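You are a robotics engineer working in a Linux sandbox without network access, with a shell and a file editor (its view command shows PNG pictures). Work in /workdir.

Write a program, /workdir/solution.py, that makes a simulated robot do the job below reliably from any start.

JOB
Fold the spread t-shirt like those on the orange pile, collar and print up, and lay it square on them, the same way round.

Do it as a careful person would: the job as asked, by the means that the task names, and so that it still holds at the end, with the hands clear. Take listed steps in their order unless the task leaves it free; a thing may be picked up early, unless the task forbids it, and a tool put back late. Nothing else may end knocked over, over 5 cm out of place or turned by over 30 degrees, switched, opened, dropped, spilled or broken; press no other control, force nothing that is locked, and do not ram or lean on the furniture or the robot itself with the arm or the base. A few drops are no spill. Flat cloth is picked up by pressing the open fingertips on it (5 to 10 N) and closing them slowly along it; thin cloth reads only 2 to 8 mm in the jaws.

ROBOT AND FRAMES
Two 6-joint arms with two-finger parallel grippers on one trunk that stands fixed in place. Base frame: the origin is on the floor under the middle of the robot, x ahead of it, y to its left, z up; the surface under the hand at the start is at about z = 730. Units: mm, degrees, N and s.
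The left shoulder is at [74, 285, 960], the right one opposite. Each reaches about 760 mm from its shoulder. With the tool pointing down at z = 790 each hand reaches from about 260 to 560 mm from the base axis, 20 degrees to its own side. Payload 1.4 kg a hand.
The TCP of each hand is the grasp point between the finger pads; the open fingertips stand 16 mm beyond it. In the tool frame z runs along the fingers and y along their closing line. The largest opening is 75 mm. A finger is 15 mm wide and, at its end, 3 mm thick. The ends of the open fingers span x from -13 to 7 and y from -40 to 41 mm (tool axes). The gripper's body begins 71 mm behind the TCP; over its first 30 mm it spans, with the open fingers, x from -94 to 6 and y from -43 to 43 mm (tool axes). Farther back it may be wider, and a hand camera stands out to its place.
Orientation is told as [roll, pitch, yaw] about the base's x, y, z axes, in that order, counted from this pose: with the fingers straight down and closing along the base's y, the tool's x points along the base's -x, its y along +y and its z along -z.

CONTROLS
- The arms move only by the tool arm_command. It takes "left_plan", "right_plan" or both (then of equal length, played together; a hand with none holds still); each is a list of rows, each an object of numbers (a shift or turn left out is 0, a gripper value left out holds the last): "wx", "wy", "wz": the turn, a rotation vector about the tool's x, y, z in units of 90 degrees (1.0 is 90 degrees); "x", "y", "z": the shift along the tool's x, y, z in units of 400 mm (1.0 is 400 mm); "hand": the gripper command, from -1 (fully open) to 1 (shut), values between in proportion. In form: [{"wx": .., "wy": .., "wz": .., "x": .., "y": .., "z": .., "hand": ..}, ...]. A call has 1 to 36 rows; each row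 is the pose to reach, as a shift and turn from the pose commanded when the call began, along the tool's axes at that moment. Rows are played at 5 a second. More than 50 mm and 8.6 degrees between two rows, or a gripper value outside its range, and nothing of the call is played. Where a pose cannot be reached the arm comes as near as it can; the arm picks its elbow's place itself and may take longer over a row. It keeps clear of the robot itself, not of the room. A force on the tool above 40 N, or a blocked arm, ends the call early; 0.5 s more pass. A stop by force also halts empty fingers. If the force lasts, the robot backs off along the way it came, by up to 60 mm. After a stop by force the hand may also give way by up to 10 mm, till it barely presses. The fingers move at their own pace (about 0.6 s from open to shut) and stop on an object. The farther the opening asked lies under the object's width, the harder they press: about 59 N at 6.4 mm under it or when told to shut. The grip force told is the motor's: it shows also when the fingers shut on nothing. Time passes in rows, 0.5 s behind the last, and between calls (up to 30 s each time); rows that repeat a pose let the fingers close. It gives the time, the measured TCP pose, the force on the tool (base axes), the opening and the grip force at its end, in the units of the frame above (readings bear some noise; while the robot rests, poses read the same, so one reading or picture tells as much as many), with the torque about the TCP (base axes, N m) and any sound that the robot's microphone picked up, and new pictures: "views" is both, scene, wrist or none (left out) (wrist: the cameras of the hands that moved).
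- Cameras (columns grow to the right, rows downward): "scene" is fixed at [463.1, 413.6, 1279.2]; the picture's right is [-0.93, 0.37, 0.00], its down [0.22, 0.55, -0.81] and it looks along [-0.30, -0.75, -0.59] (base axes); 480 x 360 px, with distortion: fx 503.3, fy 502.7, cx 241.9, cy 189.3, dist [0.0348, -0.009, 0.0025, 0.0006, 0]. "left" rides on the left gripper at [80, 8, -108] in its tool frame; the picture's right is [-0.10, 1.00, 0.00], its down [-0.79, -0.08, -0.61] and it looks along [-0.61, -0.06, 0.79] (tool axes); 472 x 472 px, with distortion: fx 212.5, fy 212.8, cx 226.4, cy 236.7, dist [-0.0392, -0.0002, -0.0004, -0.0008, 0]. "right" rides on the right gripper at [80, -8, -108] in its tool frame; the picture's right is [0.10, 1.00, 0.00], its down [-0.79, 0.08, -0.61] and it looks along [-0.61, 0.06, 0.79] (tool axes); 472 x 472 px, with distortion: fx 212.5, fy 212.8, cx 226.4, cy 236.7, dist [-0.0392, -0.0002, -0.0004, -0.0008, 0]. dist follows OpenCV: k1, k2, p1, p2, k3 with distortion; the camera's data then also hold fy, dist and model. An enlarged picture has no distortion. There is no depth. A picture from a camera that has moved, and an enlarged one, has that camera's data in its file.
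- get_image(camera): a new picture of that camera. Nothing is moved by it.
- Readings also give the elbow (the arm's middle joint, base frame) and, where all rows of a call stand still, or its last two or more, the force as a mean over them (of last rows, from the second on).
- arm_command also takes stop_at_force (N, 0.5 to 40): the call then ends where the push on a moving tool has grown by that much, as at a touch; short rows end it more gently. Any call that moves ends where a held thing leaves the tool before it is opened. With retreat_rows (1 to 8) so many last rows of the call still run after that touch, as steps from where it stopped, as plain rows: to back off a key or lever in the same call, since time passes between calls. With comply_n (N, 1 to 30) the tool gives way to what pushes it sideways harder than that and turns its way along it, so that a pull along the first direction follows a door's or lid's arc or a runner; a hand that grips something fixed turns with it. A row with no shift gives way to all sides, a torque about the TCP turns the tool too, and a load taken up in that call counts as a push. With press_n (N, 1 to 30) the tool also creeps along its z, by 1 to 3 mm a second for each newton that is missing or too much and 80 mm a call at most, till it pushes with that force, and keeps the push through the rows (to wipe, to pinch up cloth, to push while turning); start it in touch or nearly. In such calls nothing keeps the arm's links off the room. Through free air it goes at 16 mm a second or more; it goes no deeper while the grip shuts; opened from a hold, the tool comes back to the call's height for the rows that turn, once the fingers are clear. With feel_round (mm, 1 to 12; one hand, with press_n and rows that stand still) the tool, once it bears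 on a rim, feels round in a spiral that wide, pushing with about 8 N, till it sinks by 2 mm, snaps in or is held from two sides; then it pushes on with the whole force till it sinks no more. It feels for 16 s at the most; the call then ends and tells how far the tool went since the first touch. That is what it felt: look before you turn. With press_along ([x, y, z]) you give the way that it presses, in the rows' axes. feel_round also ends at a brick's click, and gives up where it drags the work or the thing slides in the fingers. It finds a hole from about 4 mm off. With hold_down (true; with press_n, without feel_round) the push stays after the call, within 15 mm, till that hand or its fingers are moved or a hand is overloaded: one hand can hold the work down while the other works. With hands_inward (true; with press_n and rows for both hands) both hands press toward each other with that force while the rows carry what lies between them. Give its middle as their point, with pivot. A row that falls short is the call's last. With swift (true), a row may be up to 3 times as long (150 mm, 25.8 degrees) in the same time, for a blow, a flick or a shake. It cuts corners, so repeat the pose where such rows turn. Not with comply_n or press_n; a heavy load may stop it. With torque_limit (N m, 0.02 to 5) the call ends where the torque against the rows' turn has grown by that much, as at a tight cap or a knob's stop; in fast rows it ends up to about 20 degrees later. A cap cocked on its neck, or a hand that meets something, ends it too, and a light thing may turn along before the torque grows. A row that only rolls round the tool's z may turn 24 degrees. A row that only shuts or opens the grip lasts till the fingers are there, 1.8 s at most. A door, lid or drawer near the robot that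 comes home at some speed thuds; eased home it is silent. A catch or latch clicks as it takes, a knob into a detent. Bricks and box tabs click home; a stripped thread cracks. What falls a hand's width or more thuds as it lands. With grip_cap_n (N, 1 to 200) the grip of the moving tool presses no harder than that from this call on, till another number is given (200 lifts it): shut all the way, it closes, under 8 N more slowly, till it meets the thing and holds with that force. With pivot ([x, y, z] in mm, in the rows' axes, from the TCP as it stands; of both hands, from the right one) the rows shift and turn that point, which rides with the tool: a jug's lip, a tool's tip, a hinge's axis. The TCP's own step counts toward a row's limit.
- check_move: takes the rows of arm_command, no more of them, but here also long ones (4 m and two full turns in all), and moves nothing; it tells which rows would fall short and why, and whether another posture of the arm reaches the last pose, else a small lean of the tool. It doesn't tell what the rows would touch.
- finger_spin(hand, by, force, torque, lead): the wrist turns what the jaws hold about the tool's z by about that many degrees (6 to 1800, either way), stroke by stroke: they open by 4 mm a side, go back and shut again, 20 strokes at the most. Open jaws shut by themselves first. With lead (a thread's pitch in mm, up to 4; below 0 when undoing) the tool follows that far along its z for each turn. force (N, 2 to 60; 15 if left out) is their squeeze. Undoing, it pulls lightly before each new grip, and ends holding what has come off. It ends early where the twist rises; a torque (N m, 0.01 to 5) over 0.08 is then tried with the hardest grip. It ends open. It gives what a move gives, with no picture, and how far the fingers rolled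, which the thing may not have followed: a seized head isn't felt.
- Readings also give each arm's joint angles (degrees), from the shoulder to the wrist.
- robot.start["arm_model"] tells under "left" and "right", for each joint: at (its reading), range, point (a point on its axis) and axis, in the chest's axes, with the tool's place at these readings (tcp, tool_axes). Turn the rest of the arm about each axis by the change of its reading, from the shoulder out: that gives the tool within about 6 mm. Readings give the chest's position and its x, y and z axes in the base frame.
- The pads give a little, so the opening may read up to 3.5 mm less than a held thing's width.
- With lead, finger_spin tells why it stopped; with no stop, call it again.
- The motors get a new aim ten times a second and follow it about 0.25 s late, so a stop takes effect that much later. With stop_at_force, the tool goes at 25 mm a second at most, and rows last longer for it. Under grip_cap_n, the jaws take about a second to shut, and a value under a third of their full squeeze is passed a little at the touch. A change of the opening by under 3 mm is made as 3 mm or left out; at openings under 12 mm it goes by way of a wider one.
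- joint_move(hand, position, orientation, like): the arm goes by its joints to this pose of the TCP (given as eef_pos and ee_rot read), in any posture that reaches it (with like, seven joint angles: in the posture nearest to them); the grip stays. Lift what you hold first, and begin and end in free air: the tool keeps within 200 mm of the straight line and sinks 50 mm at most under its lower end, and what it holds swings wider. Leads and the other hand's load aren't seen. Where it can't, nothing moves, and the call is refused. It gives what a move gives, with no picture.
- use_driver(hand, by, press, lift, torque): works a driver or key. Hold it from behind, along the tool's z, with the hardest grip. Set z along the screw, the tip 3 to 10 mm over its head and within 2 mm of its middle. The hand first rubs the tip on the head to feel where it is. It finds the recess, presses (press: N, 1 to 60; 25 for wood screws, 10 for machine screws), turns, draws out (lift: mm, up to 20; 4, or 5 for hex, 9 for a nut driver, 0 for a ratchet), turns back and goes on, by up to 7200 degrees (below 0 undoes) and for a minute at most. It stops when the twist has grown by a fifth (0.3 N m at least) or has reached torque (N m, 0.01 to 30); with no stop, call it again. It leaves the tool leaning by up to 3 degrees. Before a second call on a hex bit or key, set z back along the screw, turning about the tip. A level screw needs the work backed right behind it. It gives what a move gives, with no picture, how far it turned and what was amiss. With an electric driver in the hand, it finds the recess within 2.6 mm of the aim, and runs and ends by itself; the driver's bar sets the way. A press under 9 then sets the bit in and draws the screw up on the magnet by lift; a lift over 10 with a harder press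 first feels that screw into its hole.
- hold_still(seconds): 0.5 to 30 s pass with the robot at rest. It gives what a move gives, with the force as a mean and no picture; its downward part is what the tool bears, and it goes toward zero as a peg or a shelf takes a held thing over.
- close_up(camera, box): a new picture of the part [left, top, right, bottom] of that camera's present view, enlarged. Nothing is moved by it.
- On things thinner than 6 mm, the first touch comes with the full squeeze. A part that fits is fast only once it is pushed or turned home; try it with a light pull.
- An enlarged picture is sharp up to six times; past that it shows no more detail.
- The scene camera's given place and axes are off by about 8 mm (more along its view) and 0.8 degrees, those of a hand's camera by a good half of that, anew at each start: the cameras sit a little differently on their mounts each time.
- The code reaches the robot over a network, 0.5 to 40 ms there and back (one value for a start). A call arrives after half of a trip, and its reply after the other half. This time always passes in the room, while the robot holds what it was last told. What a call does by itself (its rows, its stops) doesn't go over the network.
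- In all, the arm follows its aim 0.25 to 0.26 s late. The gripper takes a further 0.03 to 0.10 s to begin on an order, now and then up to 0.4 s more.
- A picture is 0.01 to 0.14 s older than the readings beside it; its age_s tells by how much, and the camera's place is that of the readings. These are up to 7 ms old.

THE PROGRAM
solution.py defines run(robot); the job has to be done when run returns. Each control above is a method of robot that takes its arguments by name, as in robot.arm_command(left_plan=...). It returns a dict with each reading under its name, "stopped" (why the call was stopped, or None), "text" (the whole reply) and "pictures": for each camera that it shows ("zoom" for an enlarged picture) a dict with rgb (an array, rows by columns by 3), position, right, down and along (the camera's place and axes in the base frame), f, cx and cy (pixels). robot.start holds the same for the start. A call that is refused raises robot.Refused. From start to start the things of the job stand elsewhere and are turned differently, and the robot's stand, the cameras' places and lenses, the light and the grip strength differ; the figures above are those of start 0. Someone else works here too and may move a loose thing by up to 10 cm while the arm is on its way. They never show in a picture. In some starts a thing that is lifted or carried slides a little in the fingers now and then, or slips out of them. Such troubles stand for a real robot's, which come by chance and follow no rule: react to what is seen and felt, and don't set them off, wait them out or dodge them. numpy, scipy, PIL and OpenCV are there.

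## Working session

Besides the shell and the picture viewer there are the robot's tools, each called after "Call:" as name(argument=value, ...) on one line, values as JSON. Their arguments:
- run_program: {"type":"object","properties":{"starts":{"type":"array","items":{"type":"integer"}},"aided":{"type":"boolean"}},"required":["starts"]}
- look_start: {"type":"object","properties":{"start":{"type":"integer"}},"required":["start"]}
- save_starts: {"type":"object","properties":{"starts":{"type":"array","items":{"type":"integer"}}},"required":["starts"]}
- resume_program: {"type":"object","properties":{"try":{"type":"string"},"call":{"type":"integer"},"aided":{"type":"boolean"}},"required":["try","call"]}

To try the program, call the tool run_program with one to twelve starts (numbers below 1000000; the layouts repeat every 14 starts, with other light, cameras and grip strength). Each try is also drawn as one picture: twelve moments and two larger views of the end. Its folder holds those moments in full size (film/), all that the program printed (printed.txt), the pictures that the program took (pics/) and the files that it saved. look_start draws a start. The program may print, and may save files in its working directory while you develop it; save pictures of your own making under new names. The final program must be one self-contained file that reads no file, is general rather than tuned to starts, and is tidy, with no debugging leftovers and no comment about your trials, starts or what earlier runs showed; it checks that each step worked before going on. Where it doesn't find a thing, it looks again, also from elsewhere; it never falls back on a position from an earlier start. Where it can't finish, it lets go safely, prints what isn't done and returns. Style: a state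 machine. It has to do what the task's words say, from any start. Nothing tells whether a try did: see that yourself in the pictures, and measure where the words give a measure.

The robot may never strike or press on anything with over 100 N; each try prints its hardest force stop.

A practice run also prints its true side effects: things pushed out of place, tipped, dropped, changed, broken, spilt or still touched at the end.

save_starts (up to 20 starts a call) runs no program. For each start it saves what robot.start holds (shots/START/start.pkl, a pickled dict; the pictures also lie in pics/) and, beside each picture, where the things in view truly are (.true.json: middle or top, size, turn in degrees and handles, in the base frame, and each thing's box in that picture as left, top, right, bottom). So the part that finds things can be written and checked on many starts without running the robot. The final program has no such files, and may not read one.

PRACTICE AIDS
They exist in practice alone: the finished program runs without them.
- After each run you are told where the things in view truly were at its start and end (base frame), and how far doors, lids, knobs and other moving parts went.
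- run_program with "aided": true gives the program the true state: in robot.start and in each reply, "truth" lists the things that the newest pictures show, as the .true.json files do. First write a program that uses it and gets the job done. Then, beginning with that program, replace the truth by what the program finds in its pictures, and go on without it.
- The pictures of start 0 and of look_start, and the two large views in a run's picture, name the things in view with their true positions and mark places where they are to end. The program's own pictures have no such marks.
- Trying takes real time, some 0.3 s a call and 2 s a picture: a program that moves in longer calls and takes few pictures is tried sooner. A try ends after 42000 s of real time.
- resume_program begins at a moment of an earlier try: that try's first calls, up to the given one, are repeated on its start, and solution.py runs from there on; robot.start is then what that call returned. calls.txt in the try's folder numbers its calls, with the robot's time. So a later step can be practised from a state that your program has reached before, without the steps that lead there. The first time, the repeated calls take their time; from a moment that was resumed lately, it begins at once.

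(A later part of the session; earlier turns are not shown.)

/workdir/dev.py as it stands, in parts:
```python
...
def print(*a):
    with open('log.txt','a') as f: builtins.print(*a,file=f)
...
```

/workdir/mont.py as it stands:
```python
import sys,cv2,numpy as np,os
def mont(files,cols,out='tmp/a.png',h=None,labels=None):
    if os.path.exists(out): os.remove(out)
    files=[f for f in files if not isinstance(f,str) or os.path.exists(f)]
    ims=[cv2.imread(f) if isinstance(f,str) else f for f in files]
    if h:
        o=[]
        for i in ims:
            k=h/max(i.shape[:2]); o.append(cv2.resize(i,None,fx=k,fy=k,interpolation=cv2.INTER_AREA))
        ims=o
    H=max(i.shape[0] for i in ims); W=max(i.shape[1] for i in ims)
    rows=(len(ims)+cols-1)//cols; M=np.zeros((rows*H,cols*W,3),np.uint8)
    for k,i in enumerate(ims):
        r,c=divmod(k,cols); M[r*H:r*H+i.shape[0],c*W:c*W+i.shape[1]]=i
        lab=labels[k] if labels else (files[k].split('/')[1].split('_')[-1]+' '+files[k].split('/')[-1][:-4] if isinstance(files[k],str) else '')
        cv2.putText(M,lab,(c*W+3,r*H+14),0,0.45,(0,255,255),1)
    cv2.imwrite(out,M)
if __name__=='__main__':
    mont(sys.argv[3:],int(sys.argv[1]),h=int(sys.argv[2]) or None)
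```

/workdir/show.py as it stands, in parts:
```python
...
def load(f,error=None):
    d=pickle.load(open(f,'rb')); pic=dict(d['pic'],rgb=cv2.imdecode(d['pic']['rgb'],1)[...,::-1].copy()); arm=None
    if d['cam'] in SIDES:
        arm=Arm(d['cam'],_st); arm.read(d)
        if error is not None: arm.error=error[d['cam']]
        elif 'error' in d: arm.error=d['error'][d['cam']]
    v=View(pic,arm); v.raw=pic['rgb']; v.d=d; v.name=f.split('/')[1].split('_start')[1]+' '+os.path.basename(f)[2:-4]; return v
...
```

```bash
cd /workdir && ls runs/011_start5 runs/011_start5/* | head -100; cat runs/011_start5/log.txt | cut -c1-260 | tail -70
```

```text
runs/011_start5/calls.txt
runs/011_start5/core_used.py
runs/011_start5/film.png
runs/011_start5/log.txt
runs/011_start5/printed.txt
runs/011_start5/solution.py
runs/011_start5/state_01_survey.pkl
runs/011_start5/state_02_shift.pkl
runs/011_start5/state_03_shift.pkl
runs/011_start5/state_04_flip.pkl
runs/011_start5/state_05_side.pkl
runs/011_start5/state_06_halve.pkl
runs/011_start5/state_07_carry.pkl
runs/011_start5/state_08_inspect.pkl
runs/011_start5/trace.pkl
runs/011_start5/v_000_start_scene.pkl
runs/011_start5/v_001_start_right.pkl
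runs/011_start5/v_002_start_left.pkl
runs/011_start5/v_003_survey_left.pkl
runs/011_start5/v_004_survey_right.pkl
runs/011_start5/v_005_survey_scene.pkl
runs/011_start5/v_006_survey_left.pkl
runs/011_start5/v_007_survey_right.pkl
runs/011_start5/v_008_survey_left.pkl
runs/011_start5/v_009_survey_right.pkl
runs/011_start5/v_010_survey_right.pkl
runs/011_start5/v_011_survey_scene.pkl
runs/011_start5/v_012_shift_left.pkl
runs/011_start5/v_013_shift_right.pkl
runs/011_start5/v_014_shift_scene.pkl
runs/011_start5/v_015_shift_left.pkl
runs/011_start5/v_016_shift_right.pkl
runs/011_start5/v_017_shift_scene.pkl
runs/011_start5/v_018_flip_left.pkl
runs/011_start5/v_019_flip_right.pkl
runs/011_start5/v_020_flip_left.pkl
runs/011_start5/v_021_flip_right.pkl
runs/011_start5/v_022_flip_left.pkl
runs/011_start5/v_023_flip_right.pkl
runs/011_start5/v_024_flip_scene.pkl
runs/011_start5/v_025_flip_left.pkl
runs/011_start5/v_026_flip_right.pkl
runs/011_start5/v_027_flip_scene.pkl
runs/011_start5/v_028_side_left.pkl
runs/011_start5/v_029_side_right.pkl
runs/011_start5/v_030_side_scene.pkl
runs/011_start5/v_031_side_left.pkl
runs/011_start5/v_032_side_right.pkl
runs/011_start5/v_033_side_left.pkl
runs/011_start5/v_034_side_right.pkl
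runs/011_start5/v_035_side_left.pkl
runs/011_start5/v_036_side_right.pkl
runs/011_start5/v_037_side_left.pkl
runs/011_start5/v_038_side_right.pkl
runs/011_start5/v_039_side_scene.pkl
runs/011_start5/v_040_halve_left.pkl
runs/011_start5/v_041_halve_right.pkl
runs/011_start5/v_042_halve_scene.pkl
runs/011_start5/v_043_halve_left.pkl
runs/011_start5/v_044_halve_right.pkl
runs/011_start5/v_045_halve_left.pkl
runs/011_start5/v_046_halve_right.pkl
runs/011_start5/v_047_halve_left.pkl
runs/011_start5/v_048_halve_right.pkl
runs/011_start5/v_049_halve_left.pkl
runs/011_start5/v_050_halve_right.pkl
runs/011_start5/v_051_halve_scene.pkl
runs/011_start5/v_052_halve_left.pkl
runs/011_start5/v_053_halve_right.pkl
runs/011_start5/v_054_halve_scene.pkl
runs/011_start5/v_055_carry_right.pkl
runs/011_start5/v_056_carry_right.pkl
runs/011_start5/v_057_carry_left.pkl
runs/011_start5/v_058_carry_right.pkl
runs/011_start5/v_059_carry_scene.pkl
runs/011_start5/v_060_carry_right.pkl
runs/011_start5/v_061_carry_right.pkl
runs/011_start5/v_062_carry_scene.pkl
runs/011_start5/v_063_carry_right.pkl
runs/011_start5/v_064_carry_right.pkl
runs/011_start5/v_065_inspect_right.pkl
runs/011_start5/v_066_inspect_right.pkl
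runs/011_start5/v_067_inspect_scene.pkl

runs/011_start5:
calls.txt
core_used.py
film
film.png
log.txt
pics
printed.txt
solution.py
state_01_survey.pkl
state_02_shift.pkl
state_03_shift.pkl
state_04_flip.pkl
state_05_side.pkl
state_06_halve.pkl
state_07_carry.pkl
  #52 t58.4 r931 l tip[383,218,998] err[0,2,1] told[-8,-2,2] F[4,0,1] op 74.8/0 | r tip[377,-108,995] err[-1,0,-1] told[-6,-3,4] F[4,3,2] op 75.0/0 
  > flipped [ 493.8 -137.5   88.6   86.5   83.9] [1. 1. 1.]
  #56 t62.6 r944 l tip[356,236,816] err[-2,0,-2] told[-1,0,-6] F[1,0,1] op 74.8/0 | r tip[278,-4,815] err[-2,1,-3] told[-1,-3,-7] F[1,0,2] op 75.0/0 
  > hover left [1.] [-0.3 -1.4] 0.0
  > hover right [1.] [-6.1  5. ] -0.5
  #59 t64.1 r949 l tip[357,235,780] err[-1,0,-3] told[-3,-1,-4] F[0,0,2] op 48.0/0 | r tip[274,-1,779] err[-1,0,-4] told[-3,-3,-6] F[0,1,1] op 48.0/0 
  #60 t64.9 r951 l tip[351,235,757] err[-6,0,-1] told[0,-1,-7] F[1,0,1] op 48.0/0 | r tip[273,-3,758] err[-2,-2,0] told[-1,-2,-10] F[1,-1,1] op 48.0/0 
  #61 t65.6 r954 l tip[354,235,743] err[-3,0,-2] told[-3,0,-6] F[0,-1,2] op 48.0/0 | r tip[274,-1,746] err[-1,-1,1] told[-2,-4,-11] F[0,0,1] op 48.0/0 
  #62 t66.7 r987 l tip[350,236,728] err[-8,1,-5] told[-9,2,-8] F[1,0,4] op 48.0/0 | r tip[274,-2,735] err[-1,-1,2] told[-7,-11,-21] F[0,1,8] op 48.0/0 
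  #63 t67.5 r1014 l tip[350,236,728] err[-8,1,-5] told[-13,4,-11] F[-1,0,7] op 47.7/0 | r tip[274,-2,735] err[-1,-1,2] told[-7,-12,-21] F[1,2,9] op 48.0/0 
  #66 t69.6 r1093 l tip[362,235,728] err[-19,1,-5] told[-1,3,-11] F[-4,0,7] op 2.6/21 | r tip[286,-12,735] err[-9,1,2] told[0,-15,-21] F[-4,-1,10] op 3.3/50 
      T mid [456  66 735] top 751 neck [ 478 -110  732] hem [356 261 505 261] slv [435 -38 264 -27]
  #67 t70.3 r1118 l tip[362,235,728] err[-19,1,-5] told[-1,3,-11] F[-4,1,7] op 2.6/20 | r tip[287,-12,735] err[-8,1,2] told[0,-15,-21] F[-4,0,10] op 3.3/50 
  > drawn [-9.8  1.6]
  #70 t73.9 r1219 l tip[424,235,747] err[-1,-1,0] told[6,1,-4] F[-4,-1,1] op 2.6/20 | r tip[482,-22,749] err[1,0,2] told[5,-1,-8] F[-5,-4,1] op 3.3/50 
      T mid [479  66 737] top 764 neck [ 478 -110  732] hem [418 261 507 262] slv [434 -38 492 -46]
  #74 t75.0 r1249 l tip[426,235,747] err[0,-1,0] told[5,1,-4] F[-4,0,1] op 35.6/0 | r tip[484,-21,749] err[3,1,2] told[3,-2,-8] F[-4,-2,1] op 36.3/0 
      T mid [479  66 737] top 769 neck [ 478 -110  732] hem [430 262 507 262] slv [434 -38 486 -46]
  #75 t76.5 r1288 l tip[444,234,855] err[3,-1,-2] told[-1,3,12] F[0,-1,-1] op 35.6/0 | r tip[497,-22,854] err[2,0,-3] told[1,-2,15] F[-1,-1,-1] op 36.3/0 
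      T mid [480  67 737] top 753 neck [ 478 -110  732] hem [438 262 507 262] slv [434 -39 517 -31]
== halve after call 75
  #76 t80.5 r1297 l tip[434,219,993] err[-1,1,-2] told[-2,-3,12] F[0,2,-2] op 74.6/0 | r tip[430,-114,991] err[0,-1,-2] told[-5,-3,6] F[5,2,3] op 75.0/0 
  > strip [ 484.1 -134.5   89.3   89.    88.    83.1   85.8] [1.  1.  0.9]
  #80 t83.5 r1307 l tip[411,-113,825] err[-2,-2,2] told[-1,4,-15] F[1,-2,1] op 74.6/0 | r tip[560,-112,820] err[0,0,0] told[-1,-2,-13] F[1,0,2] op 75.0/0 
  > hover left [1.] [-13.    5.7] -3.0
  > hover right [0.9] [-5.   6.7] -3.0
  #83 t84.3 r1311 l tip[399,-98,786] err[-3,4,-2] told[0,-1,-11] F[0,0,0] op 47.5/0 | r tip[554,-104,788] err[0,0,2] told[-5,3,-15] F[0,0,0] op 48.0/0 
  #84 t85.0 r1312 l tip[401,-102,764] err[-1,0,1] told[-3,3,-14] F[1,0,1] op 47.5/0 | r tip[550,-102,765] err[-3,2,4] told[-2,-1,-18] F[0,0,1] op 48.0/0 
  #85 t85.8 r1317 l tip[403,-103,753] err[1,-1,2] told[-4,5,-14] F[0,0,2] op 47.5/0 | r tip[553,-102,751] err[0,2,3] told[-4,-4,-17] F[-1,0,1] op 48.0/0 
  #86 t87.1 r1349 l tip[401,-100,735] err[-1,2,-3] told[-17,19,-34] F[-3,2,8] op 47.5/0 | r tip[553,-104,736] err[0,0,0] told[-20,-11,-37] F[3,1,10] op 48.0/0 
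  #89 t89.2 r1413 l tip[416,-94,735] err[2,-12,-3] told[-20,33,-33] F[0,-4,9] op 2.6/21 | r tip[546,-92,736] err[7,-7,0] told[-27,-4,-37] F[3,2,11] op 3.7/36 
      T mid [481  55 737] top 752 neck [ 485 -118  734] hem [440 251 506 252] slv [440 -54 519 -46]
  #90 t89.9 r1434 l tip[416,-94,735] err[2,-12,-3] told[-20,33,-33] F[-1,-2,9] op 2.6/20 | r tip[546,-92,736] err[7,-7,0] told[-27,-4,-37] F[4,1,11] op 3.7/35 
  > drawn [  5.6 -10.5]
  #93 t93.3 r1528 l tip[419,-196,844] err[3,2,1] told[-5,-2,-9] F[-5,6,0] op 2.4/20 | r tip[543,-201,837] err[-2,-2,-6] told[5,1,19] F[0,-1,-3] op 3.5/34 
      T mid [478 -81 769] top 851 neck [ 486 -220  817] hem [432 100 499 102] slv [ 440 -167  511 -145]
  #97 t96.5 r1633 l tip[415,82,750] err[-2,1,-3] told[-1,5,-8] F[0,-1,1] op 2.4/19 | r tip[539,77,753] err[-7,-3,1] told[10,7,-6] F[-7,-4,2] op 3.5/34 
      T mid [476  25 743] top 775 neck [482  69 771] hem [429 105 497 111] slv [443  53 489  22]
  #101 t97.6 r1675 l tip[419,81,751] err[2,1,-2] told[-5,6,-8] F[0,0,2] op 35.4/0 | r tip[547,83,760] err[0,3,7] told[2,1,-13] F[-6,-2,2] op 35.4/0 
      T mid [480  25 743] top 777 neck [489  62 777] hem [431 107 501 114] slv [446  55 492  24]
  #102 t99.3 r1721 l tip[417,96,864] err[-1,0,0] told[4,0,10] F[-1,0,-2] op 35.4/0 | r tip[548,96,862] err[1,2,-1] told[0,1,15] F[0,0,-2] op 35.4/0 
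      T mid [480  27 743] top 770 neck [479 114 741] hem [432 108 501 114] slv [446  55 492  24]
  #103 t101.1 r1732 l tip[423,242,921] err[6,-4,-3] told[-5,9,0] F[-5,1,-1] op 35.4/0 
== carry after call 103
  #104 t104.2 r1738 r tip[391,-369,996] err[-2,-4,-1] told[-1,0,10] F[0,0,-3] op 74.6/0 
  #106 t106.6 r1744 r tip[417,-400,929] err[2,-3,2] told[1,1,-10] F[0,1,2] op 74.6/0 
  > pile [ 502.  -381.4 -180.1  188.9  162.2  785.9] 0.8281358 [0.9 0.8] [-28.    1.6]
  #108 t109.5 r1752 l tip[447,174,958] err[-1,0,-1] told[0,-1,-3] F[-5,2,-2] op 74.6/0 | r tip[438,-136,958] err[-4,4,0] told[2,-1,-4] F[-6,-2,-2] op 74.6/0 
  > bundle [475.4 127.8 -86.8 189.  184.  742.7] [0.9 0.8 0.8]
  #112 t111.7 r1759 l tip[313,431,974] err[-1,1,0] told[-3,-3,2] F[4,2,1] op 74.6/0 
  #113 t113.9 r1762 r tip[477,-51,798] err[-8,-4,-1] told[2,7,-9] F[0,-1,1] op 74.6/0 
  #114 t114.6 r1764 r tip[486,-47,785] err[0,0,5] told[-6,3,-15] F[1,-1,1] op 74.6/0 
  #115 t115.3 r1765 r tip[483,-47,767] err[-2,0,0] told[-4,3,-11] F[-3,-1,0] op 74.6/0 
  #116 t116.5 r1767 r tip[484,-47,757] err[-1,0,2] told[-9,-2,-20] F[-1,-1,6] op 74.4/0 
  #117 t117.2 r1769 r tip[484,-47,757] err[-1,0,2] told[-6,1,-14] F[-2,-2,4] op 74.4/0 
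  #119 t118.4 r1776 r tip[482,-20,758] err[-3,27,2] told[-6,8,-15] F[-4,-4,4] op 74.6/0 
  #120 t120.0 r1823 r tip[483,-30,742] err[-2,17,-14] told[-5,-10,-23] F[-2,0,4] op 6.8/14 
      T mid [480  22 743] top 770 neck [477 109 737] hem [432 104 500 111] slv [447  47 493  19]
  #121 t120.7 r1852 r tip[483,-30,742] err[-2,17,-14] told[-5,-10,-23] F[0,1,4] op 6.8/14 
  > bite 157.87 -1.31
  #123 t126.1 r2015 r tip[562,-383,883] err[0,-2,2] told[2,1,0] F[-4,1,-1] op 5.9/10 
      T mid [ 567 -372  827] top 907 neck [ 594 -373  745] hem [ 599 -343  581 -371] slv [ 596 -346  565 -386]
  #126 t129.5 r2118 r tip[344,-378,808] err[0,2,1] told[-3,1,-4] F[0,0,2] op 5.9/10 
      T mid [ 398 -371  805] top 834 neck [ 491 -381  799] hem [ 489 -338  488 -391] slv [ 420 -341  388 -388]
  #128 t130.5 r2156 r tip[345,-378,809] err[1,2,1] told[-4,1,-4] F[1,1,1] op 39.8/0 
      T mid [ 398 -371  804] top 830 neck [ 492 -381  801] hem [ 489 -338  488 -392] slv [ 422 -341  388 -388]
  #129 t132.6 r2185 r tip[308,-383,923] err[4,-3,3] told[-3,2,5] F[2,1,-2] op 39.8/0 
== inspect after call 129
  #130 t135.9 r2192 r tip[401,-372,995] err[0,2,-2] told[-1,-3,-1] F[-4,1,-3] op 74.8/0 
  #132 t138.3 r2199 r tip[428,-409,925] err[-2,0,-2] told[7,-2,-3] F[-5,2,-1] op 74.8/0 
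```

View /workdir/runs/011_start5/film.png

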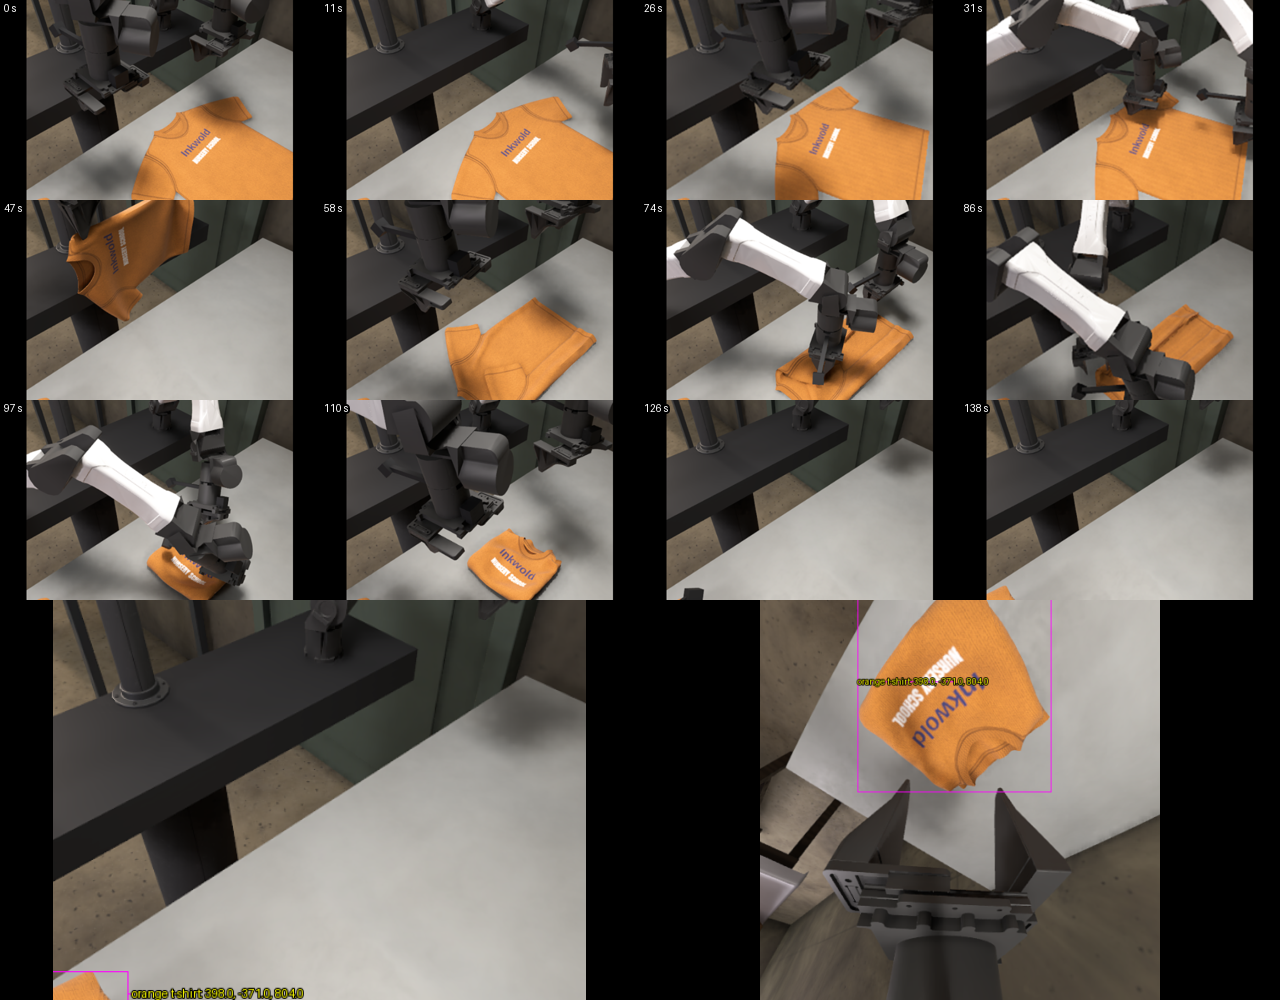

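```bash
cd /workdir && cat runs/011_start5/printed.txt; ls shots/0/pics; cat shots/0/pics/000_scene.true.json; python show.py 5 300 '011_start5:04[0-9]*' '011_start5:05[0-9]*' '011_start5:06*'
```

```text
end None t=138 real=2201
000_left.json
000_left.png
000_left.true.json
000_right.json
000_right.png
000_right.true.json
000_scene.json
000_scene.png
000_scene.true.json
{"time_s": 0.0, "things": [{"name": "orange t-shirt", "centre": [420.0, -46.0, 732.0], "corners": [[610.0, -215.0, 732.0], [639.0, 84.0, 733.0], [342.0, 193.0, 733.0], [297.0, -265.0, 733.0]], "top_z": 739.0, "own_corners": [[610.0, -215.0, 732.0], [639.0, 84.0, 733.0], [342.0, 193.0, 733.0], [297.0, -265.0, 733.0]], "lies_open": 1.0, "neck": [241.0, -28.0, 732.0], "box": [-17, 203, 298, 383]}, {"name": "folded orange t-shirt", "centre": [312.0, -521.0, 781.0], "size": [180.0, 199.0, 20.0], "yaw": -90.0, "tilt": 0, "foot_top_z": [771.0, 791.0], "box": [96, 92, 191, 146]}, {"name": "folded orange t-shirt", "centre": [318.0, -523.0, 760.0], "size": [180.0, 199.0, 20.0], "yaw": -89.0, "tilt": 0, "foot_top_z": [748.0, 773.0], "box": [95, 118, 183, 155]}, {"name": "folded orange t-shirt", "centre": [312.0, -518.0, 740.0], "size": [180.0, 199.0, 20.0], "yaw": -91.0, "tilt": 0, "foot_top_z": [727.0, 752.0], "box": [100, 132, 193, 165]}]}
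```

View /workdir/tmp/a.png

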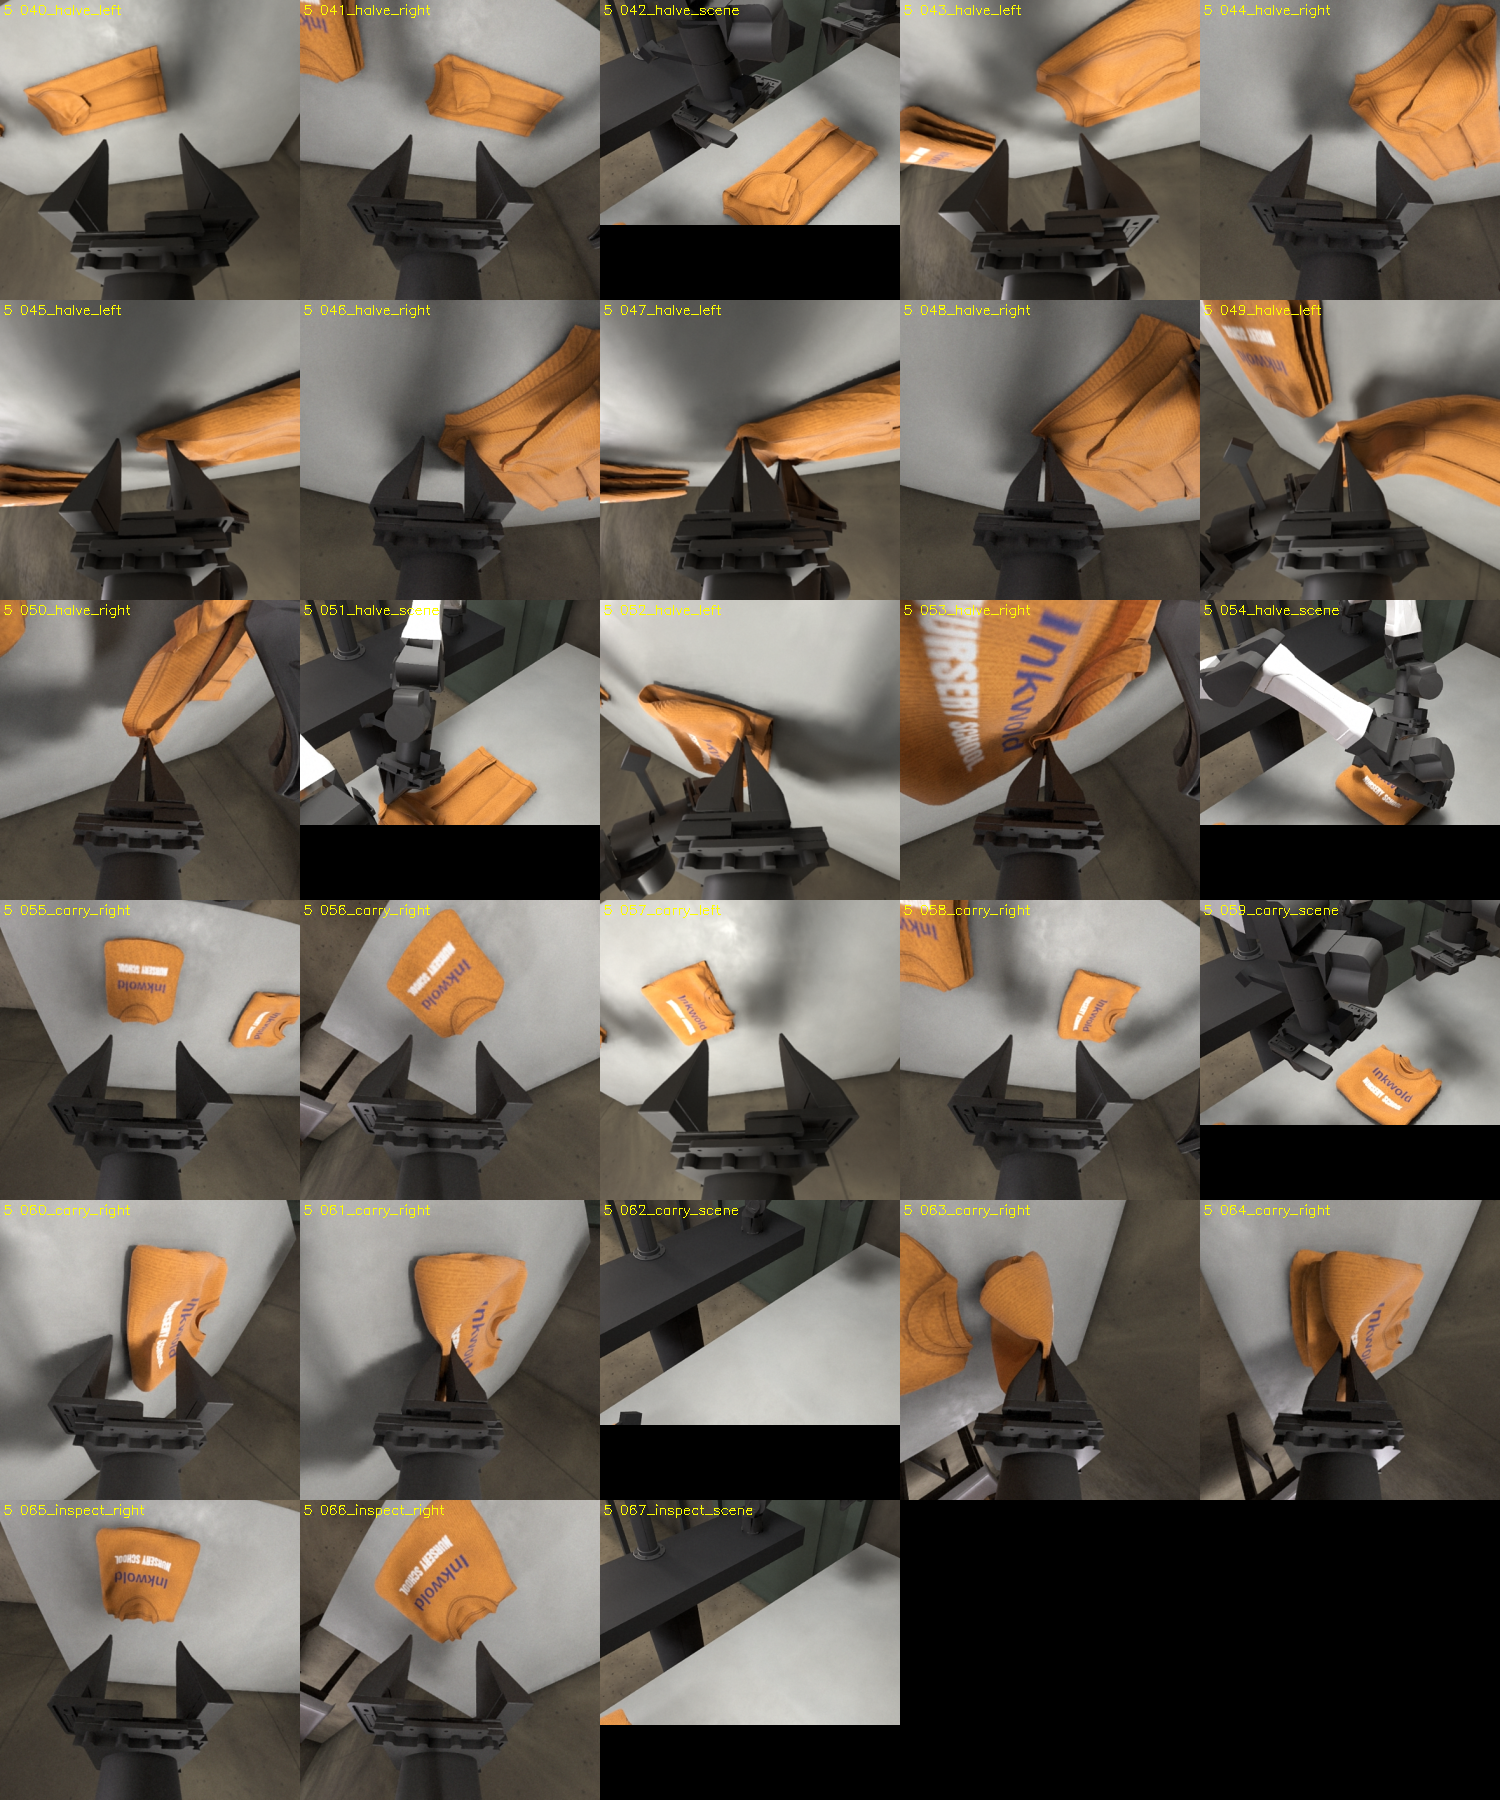

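```bash
cd /workdir && python -c "
import pickle
for f in ['runs/011_start5/v_065_inspect_right.pkl','runs/011_start5/v_058_carry_right.pkl']:
    d=pickle.load(open(f,'rb'))
    for t in d['truth']: print(t)
"; tail -5 runs/011_start5/calls.txt | cut -c1-200; python -c "
import pickle,numpy as np
np.set_printoptions(precision=0,suppress=True)
for k,v in pickle.load(open('tmp/layouts.pkl','rb')).items() if isinstance(pickle.load(open('tmp/layouts.pkl','rb')),dict) else enumerate(pickle.load(open('tmp/layouts.pkl','rb'))): print(k,v)"; python stage.py 011 carry 1.0; cp tmp/a.png tmp/b.png; python stage.py 011 inspect 1.0
```

```text
{'name': 'orange t-shirt', 'centre': [398.0, -371.0, 804.0], 'corners': [[329.0, -462.0, 818.0], [499.0, -444.0, 794.0], [496.0, -285.0, 796.0], [324.0, -282.0, 812.0]], 'top_z': 830.0, 'own_corners': [[489.0, -338.0, 800.0], [488.0, -392.0, 806.0], [422.0, -341.0, 805.0], [388.0, -388.0, 796.0]], 'lies_open': 0.28, 'neck': [492.0, -381.0, 801.0]}
{'name': 'folded orange t-shirt', 'centre': [412.0, -371.0, 781.0], 'size': [180.0, 199.0, 20.0], 'yaw': -90.0, 'tilt': 0, 'foot_top_z': [771.0, 791.0]}
{'name': 'folded orange t-shirt', 'centre': [418.0, -373.0, 760.0], 'size': [180.0, 199.0, 20.0], 'yaw': -89.0, 'tilt': 0, 'foot_top_z': [748.0, 773.0]}
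{'name': 'folded orange t-shirt', 'centre': [412.0, -368.0, 740.0], 'size': [180.0, 199.0, 20.0], 'yaw': -91.0, 'tilt': 0, 'foot_top_z': [727.0, 752.0]}
{'name': 'orange t-shirt', 'centre': [480.0, 27.0, 743.0], 'corners': [[400.0, -60.0, 740.0], [569.0, -40.0, 751.0], [560.0, 121.0, 732.0], [387.0, 109.0, 743.0]], 'top_z': 770.0, 'own_corners': [[432.0, 108.0, 740.0], [501.0, 114.0, 737.0], [446.0, 55.0, 741.0], [492.0, 24.0, 735.0]], 'lies_open': 0.27, 'neck': [479.0, 114.0, 741.0]}
{'name': 'folded orange t-shirt', 'centre': [412.0, -371.0, 781.0], 'size': [180.0, 199.0, 20.0], 'yaw': -90.0, 'tilt': 0, 'foot_top_z': [771.0, 791.0]}
{'name': 'folded orange t-shirt', 'centre': [418.0, -373.0, 760.0], 'size': [180.0, 199.0, 20.0], 'yaw': -89.0, 'tilt': 0, 'foot_top_z': [748.0, 773.0]}
{'name': 'folded orange t-shirt', 'centre': [412.0, -368.0, 740.0], 'size': [180.0, 199.0, 20.0], 'yaw': -91.0, 'tilt': 0, 'foot_top_z': [727.0, 752.0]}
130 135.9 s arm_command
131 136.0 s get_image
132 138.3 s arm_command
133 138.3 s get_image
134 138.4 s get_image
0 (array([226., -27.,  -6.]), [312.0, -521.0, 781.0])
1 (array([300.,  38.,   1.]), [412.0, -371.0, 781.0])
2 (array([204.,  62.,   8.]), [312.0, -321.0, 781.0])
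3 (array([333., 114.,  -8.]), [412.0, -321.0, 781.0])
4 (array([222., -77.,   6.]), [312.0, -471.0, 781.0])
5 (array([315.,  82.,   6.]), [412.0, -371.0, 781.0])
6 (array([309., 155., -10.]), [412.0, -321.0, 781.0])
7 (array([234.,  86.,  -2.]), [312.0, -371.0, 781.0])
8 (array([277.,  38., -12.]), [362.0, -421.0, 781.0])
9 (array([239., -19.,  -8.]), [312.0, -471.0, 781.0])
10 (array([ 287., -101.,    3.]), [362.0, -521.0, 781.0])
11 (array([296., 161., -20.]), [362.0, -371.0, 781.0])
12 (array([239.,  49., -14.]), [312.0, -421.0, 781.0])
13 (array([180., -84.,  -2.]), [312.0, -471.0, 781.0])
```

View /workdir/tmp/b.png

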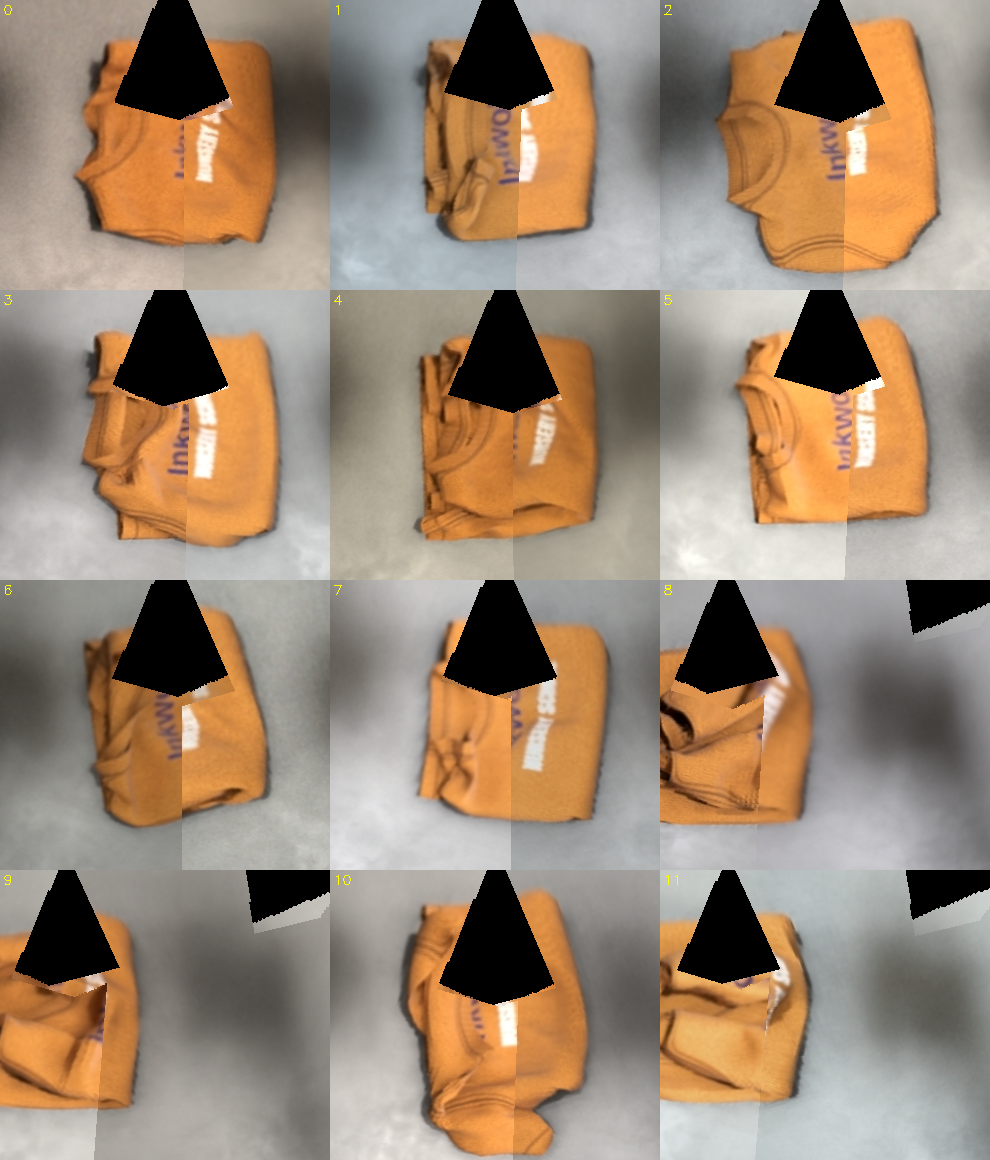

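View /workdir/tmp/a.png

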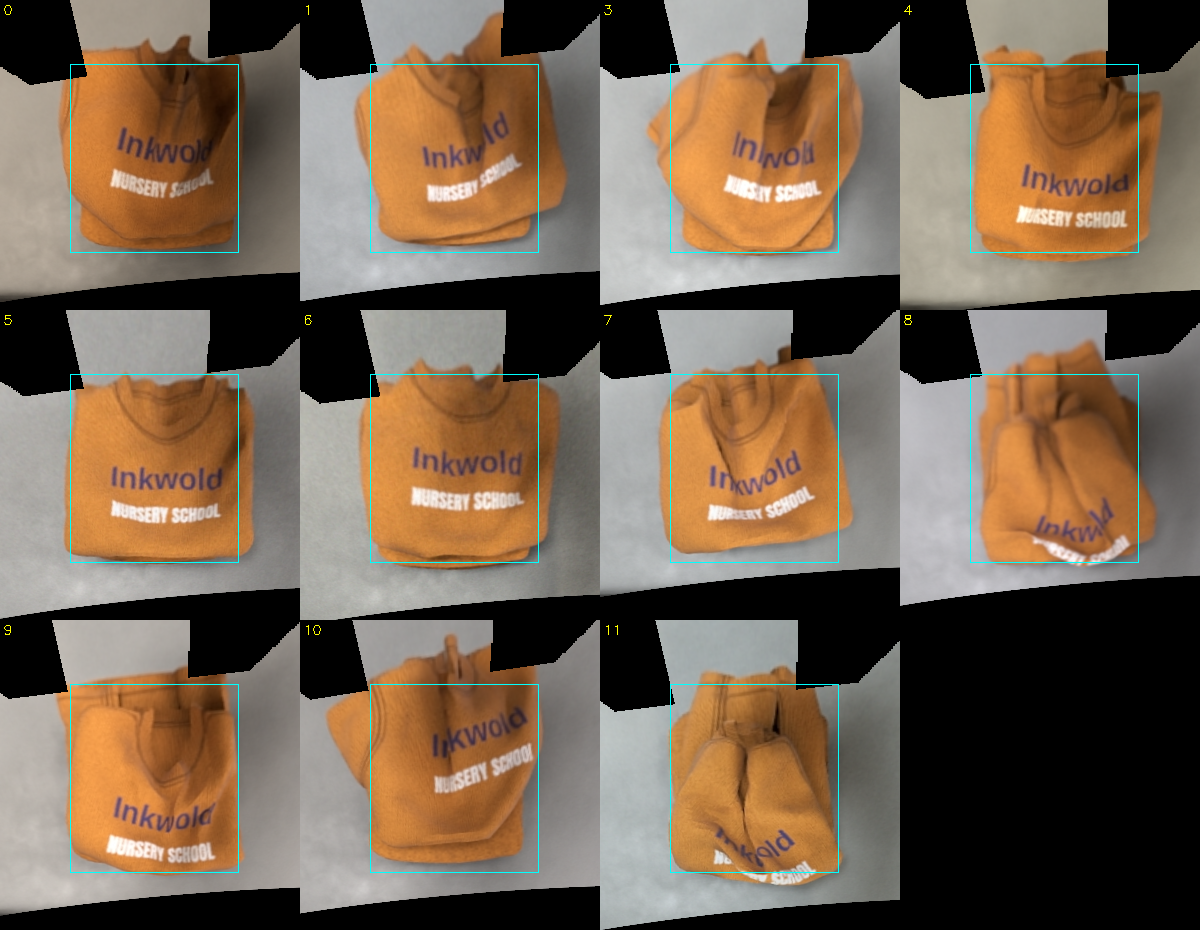

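```bash
cd /workdir && for s in 0 1 2 3 4 5 6 7 8 9 10 11; do echo "== $s $(head -1 runs/011_start$s/log.txt | cut -c9-90)"; grep -E '> (flipped|strip|drawn)' runs/011_start$s/log.txt | cut -c5-70 | tr '\n' ' '; echo; done; python stage.py 011 halve 1.3
```

```text
== 0 {'DRAW': (150.0, 280.0)}
flipped [ 490.5 -137.5   88.8   85.2   87.3] [1. 1. 1.] drawn [-11.    2.5] strip [ 470.2 -130.    90.4   89.7   89.7   88.5   85.6] [1.  0.9  drawn [  4.6 -10.5] 
== 1 {'DRAW': (150.0, 280.0), 'PULL': 0, 'LIFT': 150}
flipped [ 491.5 -146.    89.3   82.6   83.8] [1. 1. 1.] drawn [-6.8 -0.6] strip [ 492.5 -146.5   90.2   81.6   80.4   96.1   95.5] [1.  1.   drawn [  5.8 -12.2] 
== 2 {'DRAW': (220.0, 220.0)}
flipped [ 503.3 -144.6   92.8   80.4   88.1] [0.9 0.9 0.8] drawn [-9.   0.6] strip [ 480.3 -144.7   92.    84.8   83.4   95.2   99.8] [1.  0.9  drawn [  7.  -12.8] 
== 3 {'DRAW': (220.0, 220.0), 'PULL': 0, 'BITE_SLIDE': 25}
flipped [ 494.  -138.1   91.1   82.    86.1] [1. 1. 1.] drawn [-9.4  0.4] strip [ 484.  -140.3   90.5   85.2   88.4   81.7  100.1] [1. 1. 1. drawn [  6.5 -12.1] 
== 4 {'DRAW': (110.0, 308.0)}
flipped [ 493.8 -135.8   89.2   85.7   83.7] [1.  1.  0.9] drawn [-10.3   0.9] strip [ 468.9 -132.3   88.6   86.5   84.1   80.    91. ] [1.  1.   drawn [  5.8 -12.5] 
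== 5 {'DRAW': (110.0, 308.0), 'PULL': 0, 'LIFT': 150}
flipped [ 493.8 -137.5   88.6   86.5   83.9] [1. 1. 1.] drawn [-9.8  1.6] strip [ 484.1 -134.5   89.3   89.    88.    83.1   85.8] [1.  1.   drawn [  5.6 -10.5] 
== 6 {'DRAW': (150.0, 280.0), 'BITE_SLIDE': 25, 'LIFT': 200}
flipped [ 500.  -140.9   90.2   86.8   83.1] [1. 1. 1.] drawn [-9.1 -0.5] strip [ 482.6 -138.9   91.9   90.2   82.2   87.5   92.5] [1. 1. 1. drawn [  6.9 -11.4] 
== 7 {'DRAW': (150.0, 280.0), 'PULL': 0, 'BITE_ROLL': 30}
flipped [ 485.2 -145.9   88.2   87.6   86.8] [1. 1. 1.] drawn [-9.1  1.1] strip [ 477.7 -145.    88.    89.3   84.9   91.8   89.9] [1.  1.   drawn [  6.1 -14.2] 
== 8 {'HALVING': 'halve1'}
flipped [ 504.4 -141.8   90.4   82.7   80.2] [1. 1. 1.] drawn [-8.3 -1.2] strip [ 491.3 -139.5   92.4   78.9   81.1  105.8   92. ] [1.  1.   drawn [  6.2 -15.1] 
== 9 {'HALVING': 'halve1', 'LIFT': 160}
flipped [ 486.4 -142.5   87.1   84.2   91. ] [1. 1. 1.] drawn [-11.3   2.8] strip [ 472.2 -132.8   89.3   86.7   88.6   99.5   81.1] [1. 1. 1. drawn [  2.7 -12.8] 
== 10 {'DRAW': (220.0, 220.0), 'LIFT': 160}
flipped [ 478.3 -141.5   85.1   81.1   80.1] [1.  1.  0.9] drawn [-10.    2.3] strip [ 468.  -134.2   87.6   84.1   79.8  112.7   92.6] [1. 1. 1. drawn [  4.8 -11.6] 
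== 11 {'HALVING': 'halve1', 'PULL': 0, 'LIFT': 200}
flipped [ 481.3 -142.6   87.2   92.2   83. ] [1. 1. 1.] drawn [-8.2  0.5] strip [ 475.4 -141.    87.7   90.9   82.1   90.2   91.3] [1. 1. 1. drawn [  3.9 -14.2] 
```

View /workdir/tmp/a.png

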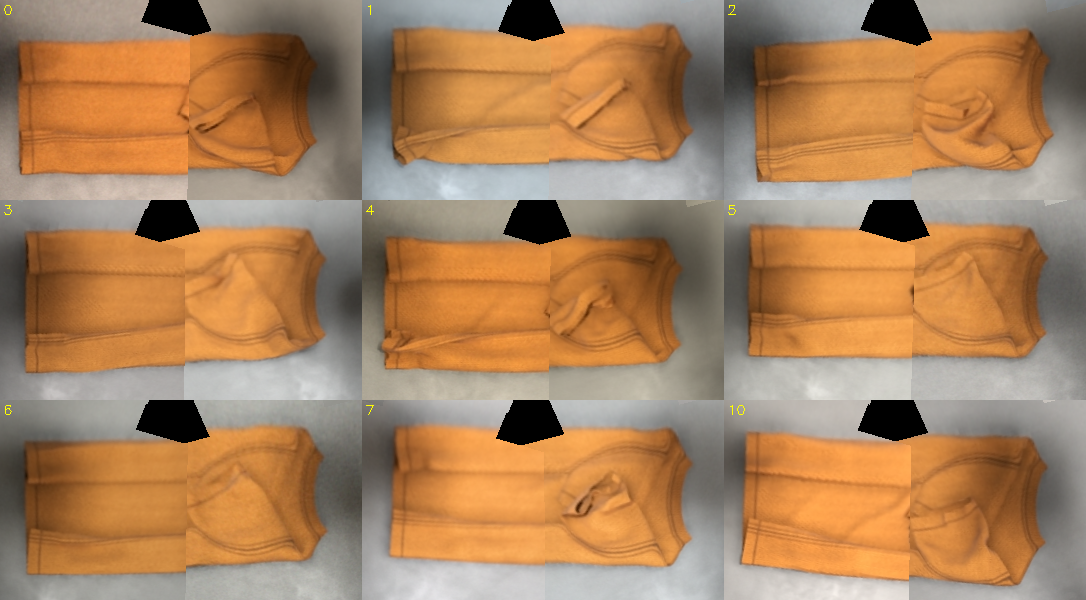

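```bash
cd /workdir && grep -A14 '> bundle' runs/011_start2/log.txt | cut -c1-220 | head -16; for s in 0 1 3 4 6 7 10; do grep -B5 '> bite' runs/011_start$s/log.txt | grep -v ' T ' | cut -c1-120 | tail -4; done; python show.py 4 300 '011_start[0147]:*carry_right*' >/dev/null; ls runs/011_start2/v_*carry*
```

```text
  > bundle [462.5 131.3 -84.4 202.7 243.8 742.7] [0.6 0.7 0.7]
  #110 t116.3 r1903 l tip[317,429,973] err[2,-1,-1] told[-7,-1,4] F[3,2,1] op 75.0/0 
  #111 t118.5 r1907 r tip[475,-62,795] err[-6,-5,-4] told[0,8,-6] F[1,0,0] op 74.5/0 
  #112 t119.2 r1908 r tip[482,-58,782] err[1,-1,2] told[-7,4,-12] F[1,0,1] op 74.5/0 
  #113 t119.9 r1910 r tip[481,-57,768] err[0,-1,1] told[-7,4,-12] F[1,0,1] op 74.5/0 
  #114 t121.0 r1912 r tip[481,-57,760] err[0,0,5] told[-11,-1,-23] F[2,-2,4] op 74.4/0 
  #116 t122.2 r1916 r tip[482,-41,759] err[1,17,5] told[-16,17,-23] F[-4,-7,8] op 74.5/0 
  #117 t123.0 r1928 r tip[479,-30,757] err[-2,27,2] told[-10,-22,-44] F[2,1,0] op 59.5/0 STOP stopped in row 2 (right hand): the force on the tool passed its limit at 40 N (the readings are from after the stop); the comm
Traceback (most recent call last):
  File "/workdir/wrap.py", line 56, in main
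    state=job.step(state) if hasattr(job,'step') else getattr(job,state)()
                                                      ~~~~~~~~~~~~~~~~~~^^
  File "/workdir/core.py", line 930, in carry
    self.hands.send({"right": [(arm.told[0] - across * k, arm.told[1]) for k in shares]}, {"right": OPEN * (1 - shares)})
    ~~~~~~~~~~~~~~~^^^^^^^^^^^^^^^^^^^^^^^^^^^^^^^^^^^^^^^^^^^^^^^^^^^^^^^^^^^^^^^^^^^^^^^^^^^^^^^^^^^^^^^^^^^^^^^^^^^^^^
runs/011_start2/v_055_carry_right.pkl
runs/011_start2/v_056_carry_right.pkl
runs/011_start2/v_057_carry_left.pkl
runs/011_start2/v_058_carry_right.pkl
runs/011_start2/v_059_carry_scene.pkl
runs/011_start2/v_060_carry_right.pkl
```

```bash
cd /workdir && sed -n '/def carry(self)/,/return "inspect"/p' runs/010_start5/core_used.py; tail -8 runs/010_start5/core_used.py | head -3; for s in 0 1 2 3 4 5 6 7 8 9 10; do head -1 runs/010_start$s/log.txt | cut -c9-150; done; python stage.py 010 inspect 1.3
```

```text
    def carry(self):
        self.measure_pile()
        views = self.overview(place(self.shirt, (DEPTH / 2, 0)) - (20, 0), 360.0)
        self.shirt, _, agree, _ = fit(folded_shape, self.shirt, [25, 25, 6, 20, 20, 2], views, rough=20.0)
        self.note("bundle", self.shirt, agree)
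        self.hands.go({"left": PARK["left"]})
        arm, yaw, out = self.arms["right"], self.shirt[2] + 90, heading(self.shirt[2])
        if BITE_ROLL:
            edge = place(self.shirt, (self.shirt[3], 0))
            across = tool(yaw, 0, BITE_ROLL)[:, 1] * OPEN / 2
            pose = arm.touching(at(edge + out * 15, TABLE + 1) + across, yaw, roll=BITE_ROLL)
            self.hands.move({"right": [arm.holding(pose[0] + UP * 110, pose[1]), raised(pose, 45)]})
            self.hands.press({"right": pose}, 3.0)
            self.hands.look("right")
            shift = at(-out * 35, 0)
            self.hands.send({"right": [(arm.told[0] + shift * k, arm.told[1]) for k in (0.33, 0.66, 1)]})
            self.hands.look("right")
            shares = np.linspace(0, 1, 6)[1:]
            self.hands.send({"right": [(arm.told[0] - across * k, arm.told[1]) for k in shares]}, {"right": OPEN * (1 - shares)})
            self.hands.grip({"right": SHUT})
            self.hands.look("right")
            arm.goal = arm.pose
        else:
            self.take_edges({"right": Edge(np.array([self.shirt[3], 0]), 0, 90, 28)}, TABLE + 15)
        start, end_yaw = arm.tip[:2], yaw + wrap(self.pile[2] - self.shirt[2])
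        route = [(start + out * 25, TABLE + 25, 0), (place(self.pile, (-105, -160)), TABLE + 35, 0.1),
                 (place(self.pile, (-125, -50)), TABLE + 50, 0.55), (place(self.pile, (-90, 0)), TABLE + STEP_LIFT * 0.8, 0.95),
                 (place(self.pile, (-20, 0)), TABLE + STEP_LIFT, 1)]
        self.hands.move({"right": [arm.holding(at(xy, z), tool(yaw + (end_yaw - yaw) * k, 0, BITE_ROLL)) for xy, z, k in route]},
                        step=28.0)
        self.hands.look("scene", "right")
        end = self.pile[3] - 12
        lay = [(40, STEP_LIFT - 62), (110, 35), (end - 20, 22), (end, 16)]
        self.hands.move({"right": [arm.holding(at(place(self.pile, (u, 0)), PILE_TOP + z), tool(end_yaw, 0, BITE_ROLL))
                                   for u, z in lay]}, step=20.0)
        self.release(["right"], 40.0, heading(self.pile[2]) * 20)
        return "inspect"
COLLAR = Edge(np.array([15.0, 0.0]), 180, -90, 28)
ENDING, HALVE_ARC, HALVE_ROLL, BITE_ROLL, STEP_LIFT, DRAPE_HIGH = "halve", 0.8, 30.0, 40.0, 110.0, 1050.0

('drape', 1050)
('halve', 0.8, 30, 40, 110)
('drape', 1050)
('halve', 0.6, 30, 0, 110)
('drape', 1120)
('halve', 0.8, 0, 40, 145)
('drape', 1120)
('halve', 0.6, 0, 0, 145)
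('halve', 0.9, 45, 50, 95)
('halve', 0.7, 45, 30, 125)
('halve', 0.8, 30, 0, 95)
```

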